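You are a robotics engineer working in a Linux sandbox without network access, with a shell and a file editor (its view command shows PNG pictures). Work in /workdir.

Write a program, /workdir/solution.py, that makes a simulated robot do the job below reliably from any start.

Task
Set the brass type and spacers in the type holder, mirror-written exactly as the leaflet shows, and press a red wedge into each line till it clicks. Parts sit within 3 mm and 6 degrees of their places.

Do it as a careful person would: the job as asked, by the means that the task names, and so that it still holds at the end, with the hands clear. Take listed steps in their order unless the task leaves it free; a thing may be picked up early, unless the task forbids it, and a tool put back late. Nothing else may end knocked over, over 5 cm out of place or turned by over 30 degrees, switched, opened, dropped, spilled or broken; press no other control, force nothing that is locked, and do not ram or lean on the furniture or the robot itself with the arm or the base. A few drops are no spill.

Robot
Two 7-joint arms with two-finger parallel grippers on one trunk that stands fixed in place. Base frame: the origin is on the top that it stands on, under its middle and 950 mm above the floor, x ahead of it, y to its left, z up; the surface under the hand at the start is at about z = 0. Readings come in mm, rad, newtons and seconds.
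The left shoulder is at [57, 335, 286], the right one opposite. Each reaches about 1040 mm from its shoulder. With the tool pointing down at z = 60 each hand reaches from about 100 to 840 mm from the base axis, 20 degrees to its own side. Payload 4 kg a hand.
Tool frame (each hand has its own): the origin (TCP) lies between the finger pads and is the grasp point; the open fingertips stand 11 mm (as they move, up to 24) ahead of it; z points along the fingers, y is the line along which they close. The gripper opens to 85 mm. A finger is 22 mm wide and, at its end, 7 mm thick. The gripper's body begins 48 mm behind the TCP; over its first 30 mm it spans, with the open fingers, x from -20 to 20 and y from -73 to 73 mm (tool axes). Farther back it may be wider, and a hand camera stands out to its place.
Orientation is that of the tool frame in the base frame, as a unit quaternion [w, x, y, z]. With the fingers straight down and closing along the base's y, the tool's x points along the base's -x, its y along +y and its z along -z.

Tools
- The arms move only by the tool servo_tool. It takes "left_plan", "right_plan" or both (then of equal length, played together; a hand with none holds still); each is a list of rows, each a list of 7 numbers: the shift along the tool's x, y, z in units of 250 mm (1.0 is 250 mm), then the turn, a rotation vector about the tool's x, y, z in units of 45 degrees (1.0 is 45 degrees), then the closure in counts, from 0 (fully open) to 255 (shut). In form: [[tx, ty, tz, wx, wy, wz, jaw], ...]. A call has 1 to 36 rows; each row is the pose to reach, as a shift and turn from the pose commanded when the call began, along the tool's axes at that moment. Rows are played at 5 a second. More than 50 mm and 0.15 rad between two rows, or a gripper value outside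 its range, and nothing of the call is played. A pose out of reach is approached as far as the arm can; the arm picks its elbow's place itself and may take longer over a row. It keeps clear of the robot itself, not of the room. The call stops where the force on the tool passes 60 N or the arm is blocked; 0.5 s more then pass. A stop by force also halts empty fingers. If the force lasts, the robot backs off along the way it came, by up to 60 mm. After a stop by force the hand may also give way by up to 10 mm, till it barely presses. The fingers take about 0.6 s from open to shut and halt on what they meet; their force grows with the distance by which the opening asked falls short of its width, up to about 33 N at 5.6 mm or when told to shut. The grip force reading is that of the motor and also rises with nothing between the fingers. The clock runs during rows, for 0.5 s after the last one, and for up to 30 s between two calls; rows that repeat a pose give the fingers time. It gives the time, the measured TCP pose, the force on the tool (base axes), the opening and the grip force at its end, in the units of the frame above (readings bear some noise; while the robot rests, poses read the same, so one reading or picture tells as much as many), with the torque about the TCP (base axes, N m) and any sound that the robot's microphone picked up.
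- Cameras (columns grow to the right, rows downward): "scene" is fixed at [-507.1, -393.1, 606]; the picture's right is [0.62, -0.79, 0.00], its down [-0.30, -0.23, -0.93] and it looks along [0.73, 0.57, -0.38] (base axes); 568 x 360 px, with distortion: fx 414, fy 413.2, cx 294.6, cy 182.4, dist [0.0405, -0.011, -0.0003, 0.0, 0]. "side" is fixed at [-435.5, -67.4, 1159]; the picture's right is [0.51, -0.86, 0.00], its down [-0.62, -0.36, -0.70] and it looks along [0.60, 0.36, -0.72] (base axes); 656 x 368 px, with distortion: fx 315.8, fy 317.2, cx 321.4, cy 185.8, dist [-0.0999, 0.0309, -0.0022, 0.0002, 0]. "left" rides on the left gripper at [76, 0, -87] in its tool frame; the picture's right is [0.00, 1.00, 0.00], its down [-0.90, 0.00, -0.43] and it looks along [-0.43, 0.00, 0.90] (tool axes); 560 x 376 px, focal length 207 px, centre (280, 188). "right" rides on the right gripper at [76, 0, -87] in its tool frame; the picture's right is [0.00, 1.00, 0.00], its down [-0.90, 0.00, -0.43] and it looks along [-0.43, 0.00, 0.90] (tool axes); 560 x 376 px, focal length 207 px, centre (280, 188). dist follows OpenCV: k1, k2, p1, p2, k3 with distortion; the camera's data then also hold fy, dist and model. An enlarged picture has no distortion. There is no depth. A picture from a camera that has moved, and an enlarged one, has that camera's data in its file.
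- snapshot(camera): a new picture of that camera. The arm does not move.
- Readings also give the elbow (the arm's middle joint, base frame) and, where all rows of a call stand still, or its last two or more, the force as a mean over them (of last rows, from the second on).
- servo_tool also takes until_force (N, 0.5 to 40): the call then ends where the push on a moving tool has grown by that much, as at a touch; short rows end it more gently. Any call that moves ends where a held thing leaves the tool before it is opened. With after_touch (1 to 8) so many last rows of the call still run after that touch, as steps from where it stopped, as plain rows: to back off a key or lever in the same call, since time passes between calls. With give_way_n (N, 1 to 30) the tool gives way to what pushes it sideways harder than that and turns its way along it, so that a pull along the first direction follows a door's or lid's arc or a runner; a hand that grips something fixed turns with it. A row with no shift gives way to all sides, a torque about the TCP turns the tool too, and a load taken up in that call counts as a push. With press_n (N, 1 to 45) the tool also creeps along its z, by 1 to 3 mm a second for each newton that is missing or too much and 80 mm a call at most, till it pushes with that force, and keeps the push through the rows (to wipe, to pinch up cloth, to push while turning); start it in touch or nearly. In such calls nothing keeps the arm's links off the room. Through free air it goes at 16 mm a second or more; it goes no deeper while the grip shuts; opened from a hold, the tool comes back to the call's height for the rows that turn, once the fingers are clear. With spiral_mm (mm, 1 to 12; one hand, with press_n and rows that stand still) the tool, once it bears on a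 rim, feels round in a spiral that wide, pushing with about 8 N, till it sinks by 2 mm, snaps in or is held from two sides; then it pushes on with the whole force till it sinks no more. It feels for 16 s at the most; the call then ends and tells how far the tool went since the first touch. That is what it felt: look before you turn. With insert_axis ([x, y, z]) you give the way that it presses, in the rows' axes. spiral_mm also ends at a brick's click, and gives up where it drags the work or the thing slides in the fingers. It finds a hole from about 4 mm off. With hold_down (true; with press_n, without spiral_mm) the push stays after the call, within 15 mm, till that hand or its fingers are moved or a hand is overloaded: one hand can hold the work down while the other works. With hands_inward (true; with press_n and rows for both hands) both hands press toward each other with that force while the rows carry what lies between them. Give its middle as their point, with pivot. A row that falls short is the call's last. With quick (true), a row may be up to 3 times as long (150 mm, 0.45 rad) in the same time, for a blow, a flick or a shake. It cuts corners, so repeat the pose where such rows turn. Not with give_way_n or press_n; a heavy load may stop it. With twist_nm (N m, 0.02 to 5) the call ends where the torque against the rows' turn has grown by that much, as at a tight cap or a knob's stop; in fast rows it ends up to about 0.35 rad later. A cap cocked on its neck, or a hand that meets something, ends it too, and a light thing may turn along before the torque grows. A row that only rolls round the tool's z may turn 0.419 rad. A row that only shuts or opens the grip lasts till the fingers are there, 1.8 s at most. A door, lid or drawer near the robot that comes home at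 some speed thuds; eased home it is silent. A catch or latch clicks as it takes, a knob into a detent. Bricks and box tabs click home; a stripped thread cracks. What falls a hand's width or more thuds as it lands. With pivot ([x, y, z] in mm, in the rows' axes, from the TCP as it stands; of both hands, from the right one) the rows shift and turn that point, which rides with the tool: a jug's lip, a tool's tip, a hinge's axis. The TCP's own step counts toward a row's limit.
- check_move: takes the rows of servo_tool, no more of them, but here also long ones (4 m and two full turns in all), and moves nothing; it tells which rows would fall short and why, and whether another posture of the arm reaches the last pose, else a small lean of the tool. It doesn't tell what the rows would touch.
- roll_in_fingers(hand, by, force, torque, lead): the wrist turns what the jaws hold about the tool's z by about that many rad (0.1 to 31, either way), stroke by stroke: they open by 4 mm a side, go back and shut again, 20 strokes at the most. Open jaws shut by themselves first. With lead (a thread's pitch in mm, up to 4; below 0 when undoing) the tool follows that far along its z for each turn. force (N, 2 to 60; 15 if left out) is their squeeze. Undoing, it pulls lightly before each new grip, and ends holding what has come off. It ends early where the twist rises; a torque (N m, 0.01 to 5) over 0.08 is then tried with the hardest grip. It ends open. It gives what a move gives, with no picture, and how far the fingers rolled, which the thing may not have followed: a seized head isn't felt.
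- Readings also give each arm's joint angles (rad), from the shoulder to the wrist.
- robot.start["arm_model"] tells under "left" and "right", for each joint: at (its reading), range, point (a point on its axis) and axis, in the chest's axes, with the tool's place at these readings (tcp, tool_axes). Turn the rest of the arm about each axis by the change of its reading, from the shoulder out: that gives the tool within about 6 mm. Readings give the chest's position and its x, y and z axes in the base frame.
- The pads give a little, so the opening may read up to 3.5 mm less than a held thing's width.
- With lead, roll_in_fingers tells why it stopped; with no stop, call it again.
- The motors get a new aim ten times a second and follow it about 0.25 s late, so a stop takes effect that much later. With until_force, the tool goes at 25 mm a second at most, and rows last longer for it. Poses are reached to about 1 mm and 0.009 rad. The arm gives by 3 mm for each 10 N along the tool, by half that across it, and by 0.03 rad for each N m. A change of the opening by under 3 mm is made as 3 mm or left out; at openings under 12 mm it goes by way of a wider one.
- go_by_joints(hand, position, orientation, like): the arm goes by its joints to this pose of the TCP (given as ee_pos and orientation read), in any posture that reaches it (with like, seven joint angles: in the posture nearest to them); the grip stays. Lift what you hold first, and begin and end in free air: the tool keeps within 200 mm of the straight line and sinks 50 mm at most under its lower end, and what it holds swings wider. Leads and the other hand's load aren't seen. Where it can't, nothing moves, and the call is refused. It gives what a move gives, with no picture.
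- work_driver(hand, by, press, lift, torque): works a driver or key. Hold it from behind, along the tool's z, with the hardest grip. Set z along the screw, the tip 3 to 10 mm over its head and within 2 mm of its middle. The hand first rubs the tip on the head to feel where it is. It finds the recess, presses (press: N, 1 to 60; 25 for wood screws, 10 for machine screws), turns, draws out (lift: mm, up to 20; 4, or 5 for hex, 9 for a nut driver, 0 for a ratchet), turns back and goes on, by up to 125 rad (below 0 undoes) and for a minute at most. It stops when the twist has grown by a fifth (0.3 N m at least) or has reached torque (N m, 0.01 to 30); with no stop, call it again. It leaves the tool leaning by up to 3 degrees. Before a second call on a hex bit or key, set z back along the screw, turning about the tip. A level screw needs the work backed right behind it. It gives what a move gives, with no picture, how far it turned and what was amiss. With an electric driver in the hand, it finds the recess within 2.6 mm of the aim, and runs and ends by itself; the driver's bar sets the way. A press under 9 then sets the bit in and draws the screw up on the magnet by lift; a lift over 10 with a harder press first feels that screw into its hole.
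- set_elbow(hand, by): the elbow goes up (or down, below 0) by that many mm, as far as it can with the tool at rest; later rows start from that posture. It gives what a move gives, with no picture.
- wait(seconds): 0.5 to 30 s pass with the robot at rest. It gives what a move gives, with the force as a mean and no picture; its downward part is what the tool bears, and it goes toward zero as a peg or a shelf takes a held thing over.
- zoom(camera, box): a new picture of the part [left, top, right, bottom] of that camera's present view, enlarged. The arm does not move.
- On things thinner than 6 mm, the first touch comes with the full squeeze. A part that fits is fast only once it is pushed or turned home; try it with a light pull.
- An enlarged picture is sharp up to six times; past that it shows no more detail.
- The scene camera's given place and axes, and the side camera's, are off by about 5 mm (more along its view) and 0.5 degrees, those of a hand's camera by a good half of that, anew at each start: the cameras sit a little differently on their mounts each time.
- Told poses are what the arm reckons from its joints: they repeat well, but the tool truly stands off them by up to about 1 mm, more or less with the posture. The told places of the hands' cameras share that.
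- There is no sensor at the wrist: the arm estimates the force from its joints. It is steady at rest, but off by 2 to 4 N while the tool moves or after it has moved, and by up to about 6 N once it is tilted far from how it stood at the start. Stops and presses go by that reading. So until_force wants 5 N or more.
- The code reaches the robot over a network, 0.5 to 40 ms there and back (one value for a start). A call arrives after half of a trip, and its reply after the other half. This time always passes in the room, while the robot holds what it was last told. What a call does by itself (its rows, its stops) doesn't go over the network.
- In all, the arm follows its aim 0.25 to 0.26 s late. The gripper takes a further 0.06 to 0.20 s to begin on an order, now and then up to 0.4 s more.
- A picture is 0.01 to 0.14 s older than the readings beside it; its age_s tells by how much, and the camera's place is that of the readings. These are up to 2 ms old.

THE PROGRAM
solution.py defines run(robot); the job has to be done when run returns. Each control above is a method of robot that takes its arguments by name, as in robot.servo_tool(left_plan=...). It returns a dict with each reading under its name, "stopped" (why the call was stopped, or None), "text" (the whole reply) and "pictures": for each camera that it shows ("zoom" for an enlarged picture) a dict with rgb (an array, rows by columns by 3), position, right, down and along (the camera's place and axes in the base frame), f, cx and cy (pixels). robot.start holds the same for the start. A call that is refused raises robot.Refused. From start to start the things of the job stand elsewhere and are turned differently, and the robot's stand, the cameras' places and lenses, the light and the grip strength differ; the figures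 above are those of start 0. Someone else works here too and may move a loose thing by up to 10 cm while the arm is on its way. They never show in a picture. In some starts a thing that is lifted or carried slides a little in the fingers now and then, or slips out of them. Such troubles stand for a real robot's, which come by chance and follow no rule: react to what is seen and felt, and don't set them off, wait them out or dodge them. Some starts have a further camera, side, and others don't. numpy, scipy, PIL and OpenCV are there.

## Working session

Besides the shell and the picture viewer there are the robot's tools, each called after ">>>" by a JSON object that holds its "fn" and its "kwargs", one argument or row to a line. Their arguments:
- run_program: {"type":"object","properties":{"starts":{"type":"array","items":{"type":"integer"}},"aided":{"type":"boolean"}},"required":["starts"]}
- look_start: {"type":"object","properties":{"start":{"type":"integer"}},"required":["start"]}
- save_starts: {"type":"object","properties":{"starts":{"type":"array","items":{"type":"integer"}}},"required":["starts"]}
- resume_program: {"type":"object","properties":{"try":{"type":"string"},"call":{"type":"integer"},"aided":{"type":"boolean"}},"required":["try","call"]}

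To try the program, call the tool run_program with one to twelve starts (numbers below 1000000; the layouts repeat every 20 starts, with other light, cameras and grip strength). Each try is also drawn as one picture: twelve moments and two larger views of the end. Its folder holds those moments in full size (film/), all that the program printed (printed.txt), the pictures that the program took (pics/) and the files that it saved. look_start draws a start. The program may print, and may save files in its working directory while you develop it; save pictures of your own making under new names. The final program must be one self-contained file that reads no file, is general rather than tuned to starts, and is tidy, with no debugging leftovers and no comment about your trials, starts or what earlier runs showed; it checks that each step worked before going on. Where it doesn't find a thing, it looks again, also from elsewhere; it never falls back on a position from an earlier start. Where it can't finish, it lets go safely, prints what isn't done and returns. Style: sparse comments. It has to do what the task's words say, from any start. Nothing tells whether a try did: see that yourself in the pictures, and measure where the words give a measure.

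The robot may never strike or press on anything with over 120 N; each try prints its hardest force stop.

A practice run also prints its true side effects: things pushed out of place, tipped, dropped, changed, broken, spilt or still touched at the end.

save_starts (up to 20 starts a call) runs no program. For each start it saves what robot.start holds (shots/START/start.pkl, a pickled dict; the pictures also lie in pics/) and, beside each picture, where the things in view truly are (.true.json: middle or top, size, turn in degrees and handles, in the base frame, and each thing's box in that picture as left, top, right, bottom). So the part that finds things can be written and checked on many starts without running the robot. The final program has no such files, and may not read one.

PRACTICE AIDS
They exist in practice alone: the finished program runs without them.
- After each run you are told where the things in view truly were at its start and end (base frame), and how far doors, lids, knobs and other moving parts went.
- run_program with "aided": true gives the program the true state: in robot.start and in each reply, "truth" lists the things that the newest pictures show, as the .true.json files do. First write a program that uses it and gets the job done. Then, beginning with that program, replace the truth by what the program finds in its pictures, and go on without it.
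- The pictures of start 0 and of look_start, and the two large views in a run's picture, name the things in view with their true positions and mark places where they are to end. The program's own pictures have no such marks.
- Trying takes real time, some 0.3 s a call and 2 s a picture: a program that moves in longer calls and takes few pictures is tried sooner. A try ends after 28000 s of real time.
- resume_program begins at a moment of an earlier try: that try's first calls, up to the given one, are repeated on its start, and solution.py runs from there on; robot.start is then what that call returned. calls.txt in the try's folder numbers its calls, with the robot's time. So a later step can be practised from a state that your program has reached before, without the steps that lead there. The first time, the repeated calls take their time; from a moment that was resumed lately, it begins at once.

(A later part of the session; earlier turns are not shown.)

```bash
cd /workdir && ls && md5sum solution.py final_026.py && wc -l dev/p*.py && cat dev/p0.py dev/p1.py
```

```text
R1
R2
__pycache__
a.txt
b.txt
ch1.py
ch2.py
dev
dev_011
dev_012
dev_014
dev_017
dev_021
dev_024
dev_025
dev_026
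dump.py
ed.py
endp.py
endv.py
fin.py
final_026.py
flips.py
glyphs.pkl
holds.py
hunt.py
jt.py
kin.py
kin2.py
lib.py
log.txt
mk.sh
mkres.py
mont.py
mounts.pkl
moved.py
moved2.py
mv.sh
o.png
pics
pk.py
runs
sel.sh
shots
sm.sh
solution.py
start0
sub.py
sweep.py
t1.py
t10.py
t11.py
t12.py
t13.py
t14.py
t15.py
t16.py
t17.py
t18.py
t19.py
t2.py
t20.py
t21.py
t22.py
t23.py
t24.py
t25.py
t26.py
t27.py
t28.py
t29.py
t3.py
t30.py
t31.py
t32.py
t33.py
t34.py
t35.py
t36.py
t37.py
t38.py
t39.py
t4.py
t40.py
t41.py
t42.py
t5.py
t6.py
t7.py
t8.py
t9.py
t_cal.py
t_cal2.py
t_dims.py
t_find.py
t_glyph.py
t_j.py
t_poly.py
t_reach.py
t_sl.py
t_sw.py
tri.py
tri2.py
v
220e6a4b2f8e919eafa721ce959659d3  solution.py
a143e83e23c549d44979cf4c138f80c3  final_026.py
  125 dev/p0.py
  336 dev/p1.py
  270 dev/p2.py
  295 dev/p3.py
  224 dev/p4.py
  605 dev/p5.py
 1855 total
"""Sets two lines of brass type in the type holder and locks each with a red wedge."""
from collections import Counter
from contextlib import suppress
from itertools import product

import cv2
import numpy as np
from scipy.spatial import ConvexHull, cKDTree
from scipy.spatial.transform import Rotation

# The leaflet's lines, from the holder's plain end toward its red strip.
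LINES = (("U", "R", "B", "A", "N", "I", "S", "M", "O", "wedge"),
         ("wide", "T", "O", "M", "O", "thin", "2", "wide", "wedge"))
SPARES = ("E", "L")
STOCK = Counter(LINES[0] + LINES[1] + SPARES)

# Width in mm, and the mirrored outline in tenths of a mm with the black on its left.
LETTERS = {
    "U": (16.25, "-67,77 -67,-27 -63,-44 -53,-61 -35,-72 -12,-78 12,-78 35,-72 53,-61 63,-44 67,-27 67,77 36,77 "
                 "35,-26 28,-41 20,-49 8,-53 -8,-53 -20,-49 -28,-41 -35,-26 -36,77"),
    "R": (17.2, "-16,77 -35,73 -49,65 -57,55 -63,41 -63,21 -58,8 -46,-5 -29,-13 -70,-77 -35,-77 0,-18 39,-18 39,-77 "
                "71,-77 71,77 / 39,52 39,7 -10,7 -23,12 -30,23 -30,38 -22,48 -10,52"),
    "B": (16.6, "-11,77 -30,74 -47,67 -57,53 -59,35 -55,19 -41,4 -60,-8 -67,-24 -68,-43 -61,-58 -45,-71 -20,-77 "
                "68,-77 68,77 / 36,-9 36,-52 -10,-52 -26,-50 -35,-38 -36,-23 -29,-14 -17,-9 / "
                "36,53 36,15 -6,15 -20,20 -26,30 -27,42 -19,50 -7,53"),
    "A": (17.8, "-19,77 -75,-77 -44,-77 -30,-38 30,-38 44,-77 75,-77 19,77 / 0,53 21,-12 -21,-12"),
    "N": (15.05, "-66,77 -66,-77 -29,-77 37,36 37,-77 66,-77 66,77 29,77 -37,-36 -37,77"),
    "I": (8.8, "-16,77 -16,-77 16,-77 16,77"),
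    "S": (15.5, "-16,79 -41,74 -55,62 -63,41 -32,36 -23,50 -13,55 7,56 21,51 29,41 26,27 16,20 -34,9 -50,2 -59,-6 "
                "-66,-19 -68,-30 -66,-44 -60,-58 -46,-71 -19,-79 19,-79 46,-70 61,-55 66,-37 37,-32 31,-45 21,-52 "
                "7,-55 -11,-55 -25,-52 -35,-42 -34,-26 -21,-16 27,-5 47,5 56,16 59,28 59,44 55,57 42,71 18,79"),
    "M": (19.2, "-78,77 -78,-77 -50,-77 -50,44 -11,-77 11,-77 50,44 50,-77 78,-77 78,77 36,77 0,-34 -36,77"),
    "O": (18.45, "-15,79 -39,72 -60,56 -73,35 -78,10 -78,-10 -73,-35 -60,-56 -39,-72 -15,-79 15,-79 39,-72 60,-56 "
                 "73,-35 78,-10 78,10 73,35 60,56 39,72 15,79 / 10,53 25,48 36,37 43,22 46,0 43,-22 36,-37 25,-48 "
                 "10,-53 -10,-53 -25,-48 -36,-37 -43,-22 -46,0 -43,22 -36,37 -25,48 -10,53"),
    "T": (14.2, "-65,77 -65,52 -16,52 -16,-77 16,-77 16,52 65,52 65,77"),
    "2": (13.0, "-9,79 -32,73 -44,63 -50,49 -52,36 -50,19 -37,-1 7,-38 16,-53 -54,-53 -54,-78 53,-78 53,-56 45,-41 "
                "27,-20 -9,11 -17,22 -20,34 -18,46 -9,53 5,54 16,47 22,33 52,34 45,57 34,70 16,77"),
    "E": (13.6, "-58,77 -58,52 31,52 31,13 -51,13 -51,-11 31,-11 31,-52 -62,-52 -62,-77 62,-77 62,77"),
    "L": (12.5, "26,77 26,-52 -58,-52 -58,-77 58,-77 58,77"),
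}
BODY, RELIEF, TRAY_FLOOR = 21.0, 1.9, 9.0

EX, EY, EZ = np.eye(3)
QUARTER_TURNS = np.round(Rotation.create_group("O").as_matrix())


def unit(v):
    v = np.asarray(v, float)
    return v / (np.linalg.norm(v, axis=-1, keepdims=True) + 1e-12)


def spin(vector):
    return Rotation.from_rotvec(vector).as_matrix()


def about(axis, degrees):
    return spin(unit(axis) * np.radians(degrees))


def turn_of(R):
    return Rotation.from_matrix(R).as_rotvec()


def squared(R):
    """The same box's axes, renamed so that z points up most."""
    return max(R @ QUARTER_TURNS, key=lambda Q: Q[2, 2])


def angle_of(R):
    return np.degrees(np.linalg.norm(turn_of(R)))


def wrap(degrees):
    return (degrees + 180) % 360 - 180


def bearing(v):
    return np.degrees(np.arctan2(v[1], v[0]))


def grid(xs, ys, z=0.0):
    x, y = np.meshgrid(xs, ys)
    return np.dstack([x, y, np.full(x.shape, float(z))])


class Pose:
    def __init__(self, p=(0, 0, 0), R=np.eye(3)):
        self.p, self.R = np.array(p, float), np.array(R, float)

    def __call__(self, points):
        return np.asarray(points, float) @ self.R.T + self.p

    def __mul__(self, other):
        return Pose(self(other.p), self.R @ other.R)

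    def inv(self):
        return Pose(-self.R.T @ self.p, self.R.T)

    def moved(self, shift, turn=(0, 0, 0)):
        return Pose(self.p + shift, spin(turn) @ self.R)

    @property
    def yaw(self):
        return bearing(self.R[:, 1]) - 90


def strokes(segments, spacing, inset=0.0):
    """Points along (start, end) segments, their directions and the length that each stands for."""
    points, along, lengths = [], [], []
    for a, b in np.asarray(segments, float):
        length = np.linalg.norm(b - a) - 2 * inset
        n = max(1, round(length / spacing))
        points.append(a + (inset + (np.arange(n)[:, None] + 0.5) / n * length) * unit(b - a))
        along += [unit(b - a)] * n
        lengths += [length / n] * n
    return np.vstack(points), np.array(along), np.array(lengths)


def loop(corners):
    return list(zip(corners, np.roll(corners, -1, 0)))


def rectangle(x0, x1, y0, y1, z):
    return np.array([(x0, y0, z), (x1, y0, z), (x1, y1, z), (x0, y1, z)], float)


# ---------------------------------------------------------------- seeing

LOOSE, RESTING = (10, 10, 5, 0.15, 0.15, 0.3), (10, 10, 0.03, 3e-4, 3e-4, 0.3)
GRIPPED, PINCHED = (1, 0.4, 3, 0.003, 0.03, 0.003), (3, 0.4, 3, 0.003, 0.1, 0.003)


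class View:
    """A hand camera's picture; mount is the camera's true pose in its told frame."""

    def __init__(self, picture, mount, balance=1.0):
        axes = np.stack([picture[k] for k in ("right", "down", "along")], 1)
        self.told = Pose(picture["position"], Rotation.from_matrix(axes).as_matrix())
        self.pose = self.told * mount
        self.f, self.centre = picture["f"], np.array([picture["cx"], picture["cy"]]) - 0.5
        self.rgb = cv2.GaussianBlur((picture["rgb"] * balance).astype(np.float32), (0, 0), 0.7)
        r, g, b = np.moveaxis(self.rgb, -1, 0)
        chroma = [cv2.GaussianBlur(c, (0, 0), 0.7) for c in (1.8 * (r - g), 1.2 * (g - b))]
        self.tone = np.dstack([0.35 * r + 0.5 * g + 0.15 * b + 20] + chroma)
        self.size = np.array(self.rgb.shape[1::-1])
        self.screens = []

    def pixels(self, points):
        q = (points - self.pose.p) @ self.pose.R
        return self.centre + self.f * q[..., :2] / np.maximum(q[..., 2:], 1.0)

    def pixel_size(self, point):
        return float((point - self.pose.p) @ self.pose.R[:, 2]) / self.f

    def sees(self, points, screens=()):
        uv = self.pixels(points)
        seen = np.all((uv > 2) & (uv < self.size - 3), -1)
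        for pose, half in (*self.screens, *screens):
            eye = (self.pose.p - pose.p) @ pose.R
            rays = (points - self.pose.p) @ pose.R + 1e-9
            a, b = (-half - eye) / rays, (half - eye) / rays
            enter, leave = np.minimum(a, b).max(-1), np.maximum(a, b).min(-1)
            seen &= (enter > leave) | (enter > 0.995)
        return seen

    def sample(self, image, points):
        uv = self.pixels(points).astype(np.float32)
        return cv2.remap(image, uv[..., 0], uv[..., 1], cv2.INTER_LINEAR, borderMode=cv2.BORDER_REPLICATE)

    def find_edges(self, points, along, dark, reach):
        """For each model point: its search direction, the offset (mm) of the edge seen, its strength."""
        normal = unit(np.cross(along, points - self.pose.p))
        pixel = self.pixel_size(points.mean(0))
        step = max(pixel / 2, reach / 10)
        gap = max(1, round(pixel / step))
        count = int(reach / step) + gap + 2
        offsets = np.arange(-count, count + 1) * step
        band = points[:, None] + offsets[:, None] * normal[:, None]
        profile = sum(self.sample(self.tone, band + k * along[:, None]) for k in (-0.4, 0, 0.4))
        change = (profile[:, 2 * gap:] - profile[:, :-2 * gap]) / profile[..., :1].mean(1, keepdims=True)
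        offsets = offsets[gap:-gap]
        side = np.sign(np.sum(normal * dark, 1))[:, None]
        darkening = -side * (change[..., 0] + 0.3 * change[..., 2])
        strength = np.where(side == 0, np.linalg.norm(change, axis=2), np.maximum(darkening, 0))
        inner = strength[:, 1:-1]
        peaks = (inner >= strength[:, :-2]) & (inner > strength[:, 2:])
        merit = peaks * inner / (inner + 0.15) * np.exp(-(offsets[1:-1] / reach) ** 2)
        k, i = merit.argmax(1) + 1, np.arange(len(points))
        a, b, c = strength[i, k - 1], strength[i, k], strength[i, k + 1]
        offset = offsets[k] + step * np.clip(0.5 * (a - c) / np.minimum(a - 2 * b + c, -1e-6), -0.5, 0.5)
        return normal, offset, b * peaks[i, k - 1]


class Shape:
    """A kind of piece about its body's middle: x along the line, y the letter's up, z its face."""

    def __init__(self, name, colour, width, height, glyph="", foot=None):
        self.name, self.colour = name, colour
        self.half = x, y, z = np.array([width, BODY, height]) / 2
        self.boxes = [(Pose(), self.half)]
        rings = [rectangle(-x, x, -y, y, z), rectangle(-x, x, -y, y, -z)]
        if foot:
            rings[1:] = rectangle(-x, x, -y, y, foot[2] - z), rectangle(-foot[0], foot[0], -foot[1], foot[1], -z)
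        self.corners = np.vstack(rings)
        edges = loop(rings[0]) + loop(rings[-1]) + [e for a, b in zip(rings, rings[1:]) for e in zip(a, b)]
        edges += loop(rings[1])[1::2] if foot else []
        self.edges = strokes(edges, 1.5, 0.4)
        planes = ConvexHull(self.corners).equations
        self.normals = planes[:, :3]
        self.borders = np.abs(self.edges[0] @ planes[:, :3].T + planes[:, 3]) < 1e-6
        self.skin = np.vstack([self.edges[0][::2], *(grid(np.linspace(-x, x, 5), np.linspace(-y, y, 5), k * z).reshape(-1, 3)
                                                    for k in (0, 1))])
        flips = [np.eye(3), np.diag([-1, -1, 1]), np.diag([1, -1, -1]), np.diag([-1, 1, -1])]
        self.twins = flips if colour == "grey" else flips[:2 if name in ("O", "I", "N", "wedge") else 1]
        self.glyph = None
        if glyph:
            loops = [np.array([(*map(int, v.split(",")), 10 * z) for v in part.split()]) / 10
                     for part in glyph.split("/")]
            self.glyph = strokes([e for corners in loops for e in loop(corners)], 1.5)
            self.ink = cv2.fillPoly(np.zeros((300, 300), np.uint8),
                                    [np.int32(c[:, :2] * 10 + 150.5) for c in loops], 1)
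            self.face = grid(np.arange(0.4 - x, x - 0.3, 0.5), np.arange(-9, 9.1, 0.5), z).reshape(-1, 3)
            self.corners = np.vstack([self.corners, loops[0] + RELIEF * EZ])
            self.skin = np.vstack([self.skin, self.glyph[0][::2] + RELIEF * EZ])

    def behind_ink(self, points, eye):
        """Whether the raised letter lies between points on the face and the eye."""
        rays = eye - points
        rise = self.half[2] + RELIEF - points[:, 2:]
        spots = points + np.array([0, 0.33, 0.67, 1])[:, None, None] * rays * rise / np.maximum(rays[:, 2:], 5)
        col, row = np.moveaxis(np.clip(spots[..., :2] * 10 + 150.5, 0, 299).astype(int), -1, 0)
        return self.ink[row, col].any(0)

    def outline(self, eye):
        """The edges that show from the eye: points, directions, lengths, dark sides."""
        points, along, lengths = self.edges
        facing = unit(eye - points) @ self.normals.T > 0.04
        show = (facing & self.borders).any(1)
        if self.glyph is None or unit(eye)[2] < 0.35:
            return points[show], along[show], lengths[show], 0 * along[show]
        show &= (points[:, 2] < self.half[2] - 0.1) | ~self.behind_ink(points, eye)
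        marks, ways, spans = self.glyph
        dark = np.cross(EZ, ways)
        raised = np.sum(dark * (eye - marks), 1) > 0
        clear = raised | ~self.behind_ink(marks - 0.5 * dark, eye)
        marks = marks + raised[:, None] * RELIEF * EZ
        return (np.vstack([points[show], marks[clear]]), np.vstack([along[show], ways[clear]]),
                np.r_[lengths[show], spans[clear]], np.vstack([0 * along[show], dark[clear]]))


SHAPES = {name: Shape(name, "brass", width, 21.5, glyph) for name, (width, glyph) in LETTERS.items()}
SHAPES.update(wide=Shape("wide", "grey", 26.9, 20), thin=Shape("thin", "grey", 7.7, 20),
              wedge=Shape("wedge", "red", 12.9, 21.3, foot=(3.85, 9.8, 6.9)))


class Piece:
    def __init__(self, shape, pose):
        self.shape, self.pose = shape, pose
        self.score, self.match, self.views, self.sure = 0.0, 0.0, [], False

    @property
    def name(self):
        return self.shape.name

    @property
    def corners(self):
        return self.pose(self.shape.corners)

    @property
    def box(self):
        return self.pose, self.shape.half

    @property
    def boxes(self):
        return [(self.pose * pose, half) for pose, half in self.shape.boxes]

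    @property
    def bottom(self):
        return self.corners[:, 2].min()

    @property
    def clear(self):
        return self.match > 0.58 or self.score > 80

    @property
    def upright(self):
        return self.pose.R[2, 2] > 0.996

    @property
    def standing(self):
        return self.pose.R[2, 2] > 0.72

    @property
    def lean(self):
        return np.degrees(np.arccos(min(1.0, np.abs(self.pose.R[2]).max())))

    def lying_at(self, spot):
        """The pose in which the piece rests on the table at this spot, on the side that is lowest now."""
        up = squared(self.pose.R)[:, 2]
        R = spin(np.arccos(min(1, up[2])) * unit(np.cross(up, EZ))) @ self.pose.R
        return Pose([*spot[:2], -(self.shape.corners @ R[2]).min()], R)

    def evidence(self, view, reach, screens):
        points, along, lengths, dark = self.shape.outline(self.pose.inv()(view.pose.p))
        points = self.pose(points)
        normal, offset, strength = view.find_edges(points, along @ self.pose.R.T, dark @ self.pose.R.T, reach)
        if self.shape.colour == "grey":
            # Bare steel mirrors what it stands on, so its edges are faint, the low ones most of all.
            strength, lengths = 1.6 * strength, lengths * np.where(points[:, 2] < self.pose.p[2] - 3, 0.5, 1)
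        return points, normal, offset, strength / (strength + 0.07), lengths * view.sees(points, screens)

    def fit(self, views, reaches=(3, 2, 1.2, 0.8, 0.6), screens=(), play=LOOSE, axes=np.eye(3)):
        """Draws the pose onto the edges seen; play says how free it is along and about the axes."""
        start, both = self.pose, np.kron(np.eye(2), axes)
        stiffness = both @ np.diag(np.array(play) ** -2.0) @ both.T
        for reach in reaches:
            A, b = stiffness, -stiffness @ np.r_[self.pose.p - start.p, turn_of(self.pose.R @ start.R.T)]
            for view in views:
                points, normal, offset, clarity, lengths = self.evidence(view, reach, screens)
                weight = lengths * clarity ** 2 / (1 + (2.5 * offset / reach) ** 2) / reach ** 2
                J = np.c_[normal, np.cross(points - self.pose.p, normal)]
                A, b = A + J.T @ (J * weight[:, None]), b + J.T @ (weight * offset)
            step = np.linalg.solve(A, b)
            self.pose = self.pose.moved(step[:3], step[3:])
        return self.judge(views, screens)

    def judge(self, views, screens=(), across=None):
        """Sets match (the share of the outline seen, or of the part across an axis) and score (to rank guesses by)."""
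        found = total = ink = 0.0
        for view in views:
            slack = 0.15 + 0.5 * view.pixel_size(self.pose.p)
            _, normal, offset, clarity, lengths = self.evidence(view, 2 * slack, screens)
            if across is not None:
                lengths = 2 * lengths * (np.abs(normal @ across) > 0.5)
            found += lengths @ (clarity * np.exp(-0.5 * (offset / slack) ** 2))
            total += lengths.sum()
            ink += self.ink_score(view, screens)
        self.match = found / max(total, 40.0)
        self.score = (found - 0.3 * total + ink) / max(len(views), 1)
        return self

    def ink_score(self, view, screens):
        """How well the black in the view agrees with the raised letter."""
        shape, eye = self.shape, self.pose.inv()(view.pose.p)
        if shape.glyph is None:
            return 0.0
        slant = unit(eye - shape.half[2] * EZ)[2]
        if slant < 0.3:
            points = self.pose(shape.face[shape.behind_ink(shape.face, 1e4 * EZ)] + 0.6 * RELIEF * EZ)
            seen = view.sees(points, [(self.pose, shape.half + 0.3), *screens])
            if seen.sum() < 20:
                return 0.0
            body = self.pose.p + 5 * unit(view.pose.p - self.pose.p)
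            red = view.sample(view.rgb, np.vstack([body, points[seen]])[None])[0, :, 0]
            return 30 * (np.mean(red[1:] < 0.25 * red[0] + 18) - 0.5) * min(1, 3 * seen.mean())
        points = self.pose(shape.face)
        seen = view.sees(points, screens)
        if seen.mean() < 0.5:
            return 0.0
        black = shape.behind_ink(shape.face, eye)[seen]
        gold = view.sample(view.rgb, points[None, seen])[0] @ [1, 0, -0.8]
        return 200 * slant * (-unit(black - black.mean()) @ unit(gold - gold.mean()) - 0.55)


def colour_at(views, points):
    samples = [view.sample(view.rgb, points[None])[0][view.sees(points)] for view in views]
    r, g, b = np.vstack(samples + [np.zeros((1, 3))]).mean(0) + 3
    if max(r, g) < 50:
        return "black"
    if r > 2.3 * g:
        return "red"
    return "brass" if r > 1.45 * b or g > max(1.2 * b, 0.93 * r) else "grey"


def ridges(view, points):
    """Edges seen on a level grid of points, as thin lines that hold twice their direction."""
    tone = view.sample(view.tone, points)
    dx, dy = (cv2.Sobel(tone, cv2.CV_32F, k, 1 - k) / (8 * tone[..., :1]) for k in (1, 0))
    field = np.dstack([(dx * dx - dy * dy).sum(2), 2 * (dx * dy).sum(2)])
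    energy = cv2.GaussianBlur((dx * dx + dy * dy).sum(2), (0, 0), 1.3)
    seen = cv2.erode(view.sees(points).astype(np.float32), np.ones((5, 5)))
    return np.dstack([field / (1.6 * energy + 0.02 ** 2)[..., None] * seen[..., None], seen])


class Slices:
    """Where the views agree on edges, plane by plane, over a patch of the table."""

    STEP, LEVEL = 0.7, 22.0

    def __init__(self, views, centre, half):
        self.centre, self.half = np.array(centre[:2], float), np.array(half, float)
        self.origin = self.centre - self.half - 30
        points = grid(*(a + np.arange(0, 2 * h + 60, self.STEP) for a, h in zip(self.origin, self.half)), self.LEVEL)
        self.views = [view for view in views if view.sees(points[::20, ::20]).any()]
        self.maps = [ridges(view, points) for view in self.views]

    def agreement(self, points):
        total = np.zeros(points.shape, np.float32)
        x, y, z = np.moveaxis(points, -1, 0).astype(np.float32)
        for view, edges in zip(self.views, self.maps):
            (ex, ey), ez = ((view.pose.p[:2] - self.origin) / self.STEP).tolist(), float(view.pose.p[2])
            scale = (ez - self.LEVEL) / self.STEP / (ez - z)
            total += cv2.remap(edges, ex + (x - float(view.pose.p[0])) * scale,
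                               ey + (y - float(view.pose.p[1])) * scale, cv2.INTER_LINEAR)
        return total[..., :2] / np.maximum(total[..., 2:], np.clip(len(self.views), 1, 3))

    def cloud(self, top=72):
        """Points on the edges of whatever stands here, and twice each edge's direction."""
        xs, ys = (np.arange(c - h, c + h) for c, h in zip(self.centre, self.half))
        found = []
        for z in np.arange(0, top, 2.0):
            plane = grid(xs, ys, z)
            field = self.agreement(plane)
            strength = np.hypot(field[..., 0], field[..., 1])
            merit = strength + 3 * cv2.GaussianBlur(np.maximum(strength - 0.4, 0), (0, 0), 2.5)
            found.append([a[strength > 0.55] for a in (plane, field, merit)])
        points, ways, merit = map(np.concatenate, zip(*found))
        wins, votes = np.zeros((2, len(points)))
        for view in self.views:
            seen = view.sees(points)
            col, row = np.int32(view.pixels(points[seen]) + 0.5).T
            best = np.zeros(view.size[::-1], np.float32)
            np.maximum.at(best, (row, col), merit[seen])
            wins[seen] += merit[seen] > 0.85 * cv2.dilate(best, np.ones((3, 3)))[row, col]
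            votes += seen
        sure = (votes >= 3) & (wins > 0.7 * votes)
        return points[sure], unit(ways[sure])

    def faces(self, heights):
        """Level rectangles with one side as long as a body, best first: (score, pose, width)."""
        nx, ny = (self.half / self.STEP).astype(int)
        plane = grid(np.arange(-nx, nx + 1) * self.STEP, np.arange(-ny, ny + 1) * self.STEP)
        end, spans, found = round(BODY / 2 / self.STEP), np.arange(5, 21), []
        for z in heights:
            frame = Pose([*self.centre, z])
            field = cv2.GaussianBlur(self.agreement(frame(plane)), (0, 0), 0.6)
            for angle in range(0, 180, 6):
                R = about(EZ, angle)
                mid = (np.abs(R[:2, :2].T) @ [nx, ny]).astype(int) + 22
                across = field @ np.float32([np.cos(np.radians(2 * angle)), np.sin(np.radians(2 * angle))])
                across = cv2.warpAffine(across, np.c_[R[:2, :2].T, mid - R[:2, :2].T @ [nx, ny]], tuple(2 * mid))
                stubs = cv2.blur(across, (9, 1))
                rows, cols = np.nonzero(np.maximum(stubs[:-2 * end], stubs[2 * end:]) < -0.17)
                if not len(rows):
                    continue
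                rows, cols = rows[:, None] + end, np.clip(cols[:, None], 21, 2 * mid[0] - 22)
                flanks, run = cv2.blur(across, (1, 2 * end - 3)), np.cumsum(across, 1)
                sides = np.stack([flanks[rows, cols + k] for k in (-spans, spans)] + [
                    (run[rows + k, cols - spans] - run[rows + k, cols + spans - 1]) / (2 * spans - 1) for k in (-end, end)])
                score = 0.6 * sides.mean(0) + 0.4 * sides.min(0)
                best, span = score.max(1), spans[score.argmax(1)]
                for i in np.flatnonzero(best > 0.24):
                    at = R @ [cols[i, 0] - mid[0], rows[i, 0] - mid[1], 0] * self.STEP
                    found.append((best[i], frame, at, R, 2 * span[i] * self.STEP))
        kept, spots = [], np.zeros((0, 3))
        for score, frame, at, R, width in sorted(found, key=lambda f: -f[0]):
            if not (np.linalg.norm(spots - frame(at), axis=1) < 6).any():
                kept.append((score, frame * Pose(at, R), width))
                spots = np.vstack([spots, frame(at)])
        return kept
```

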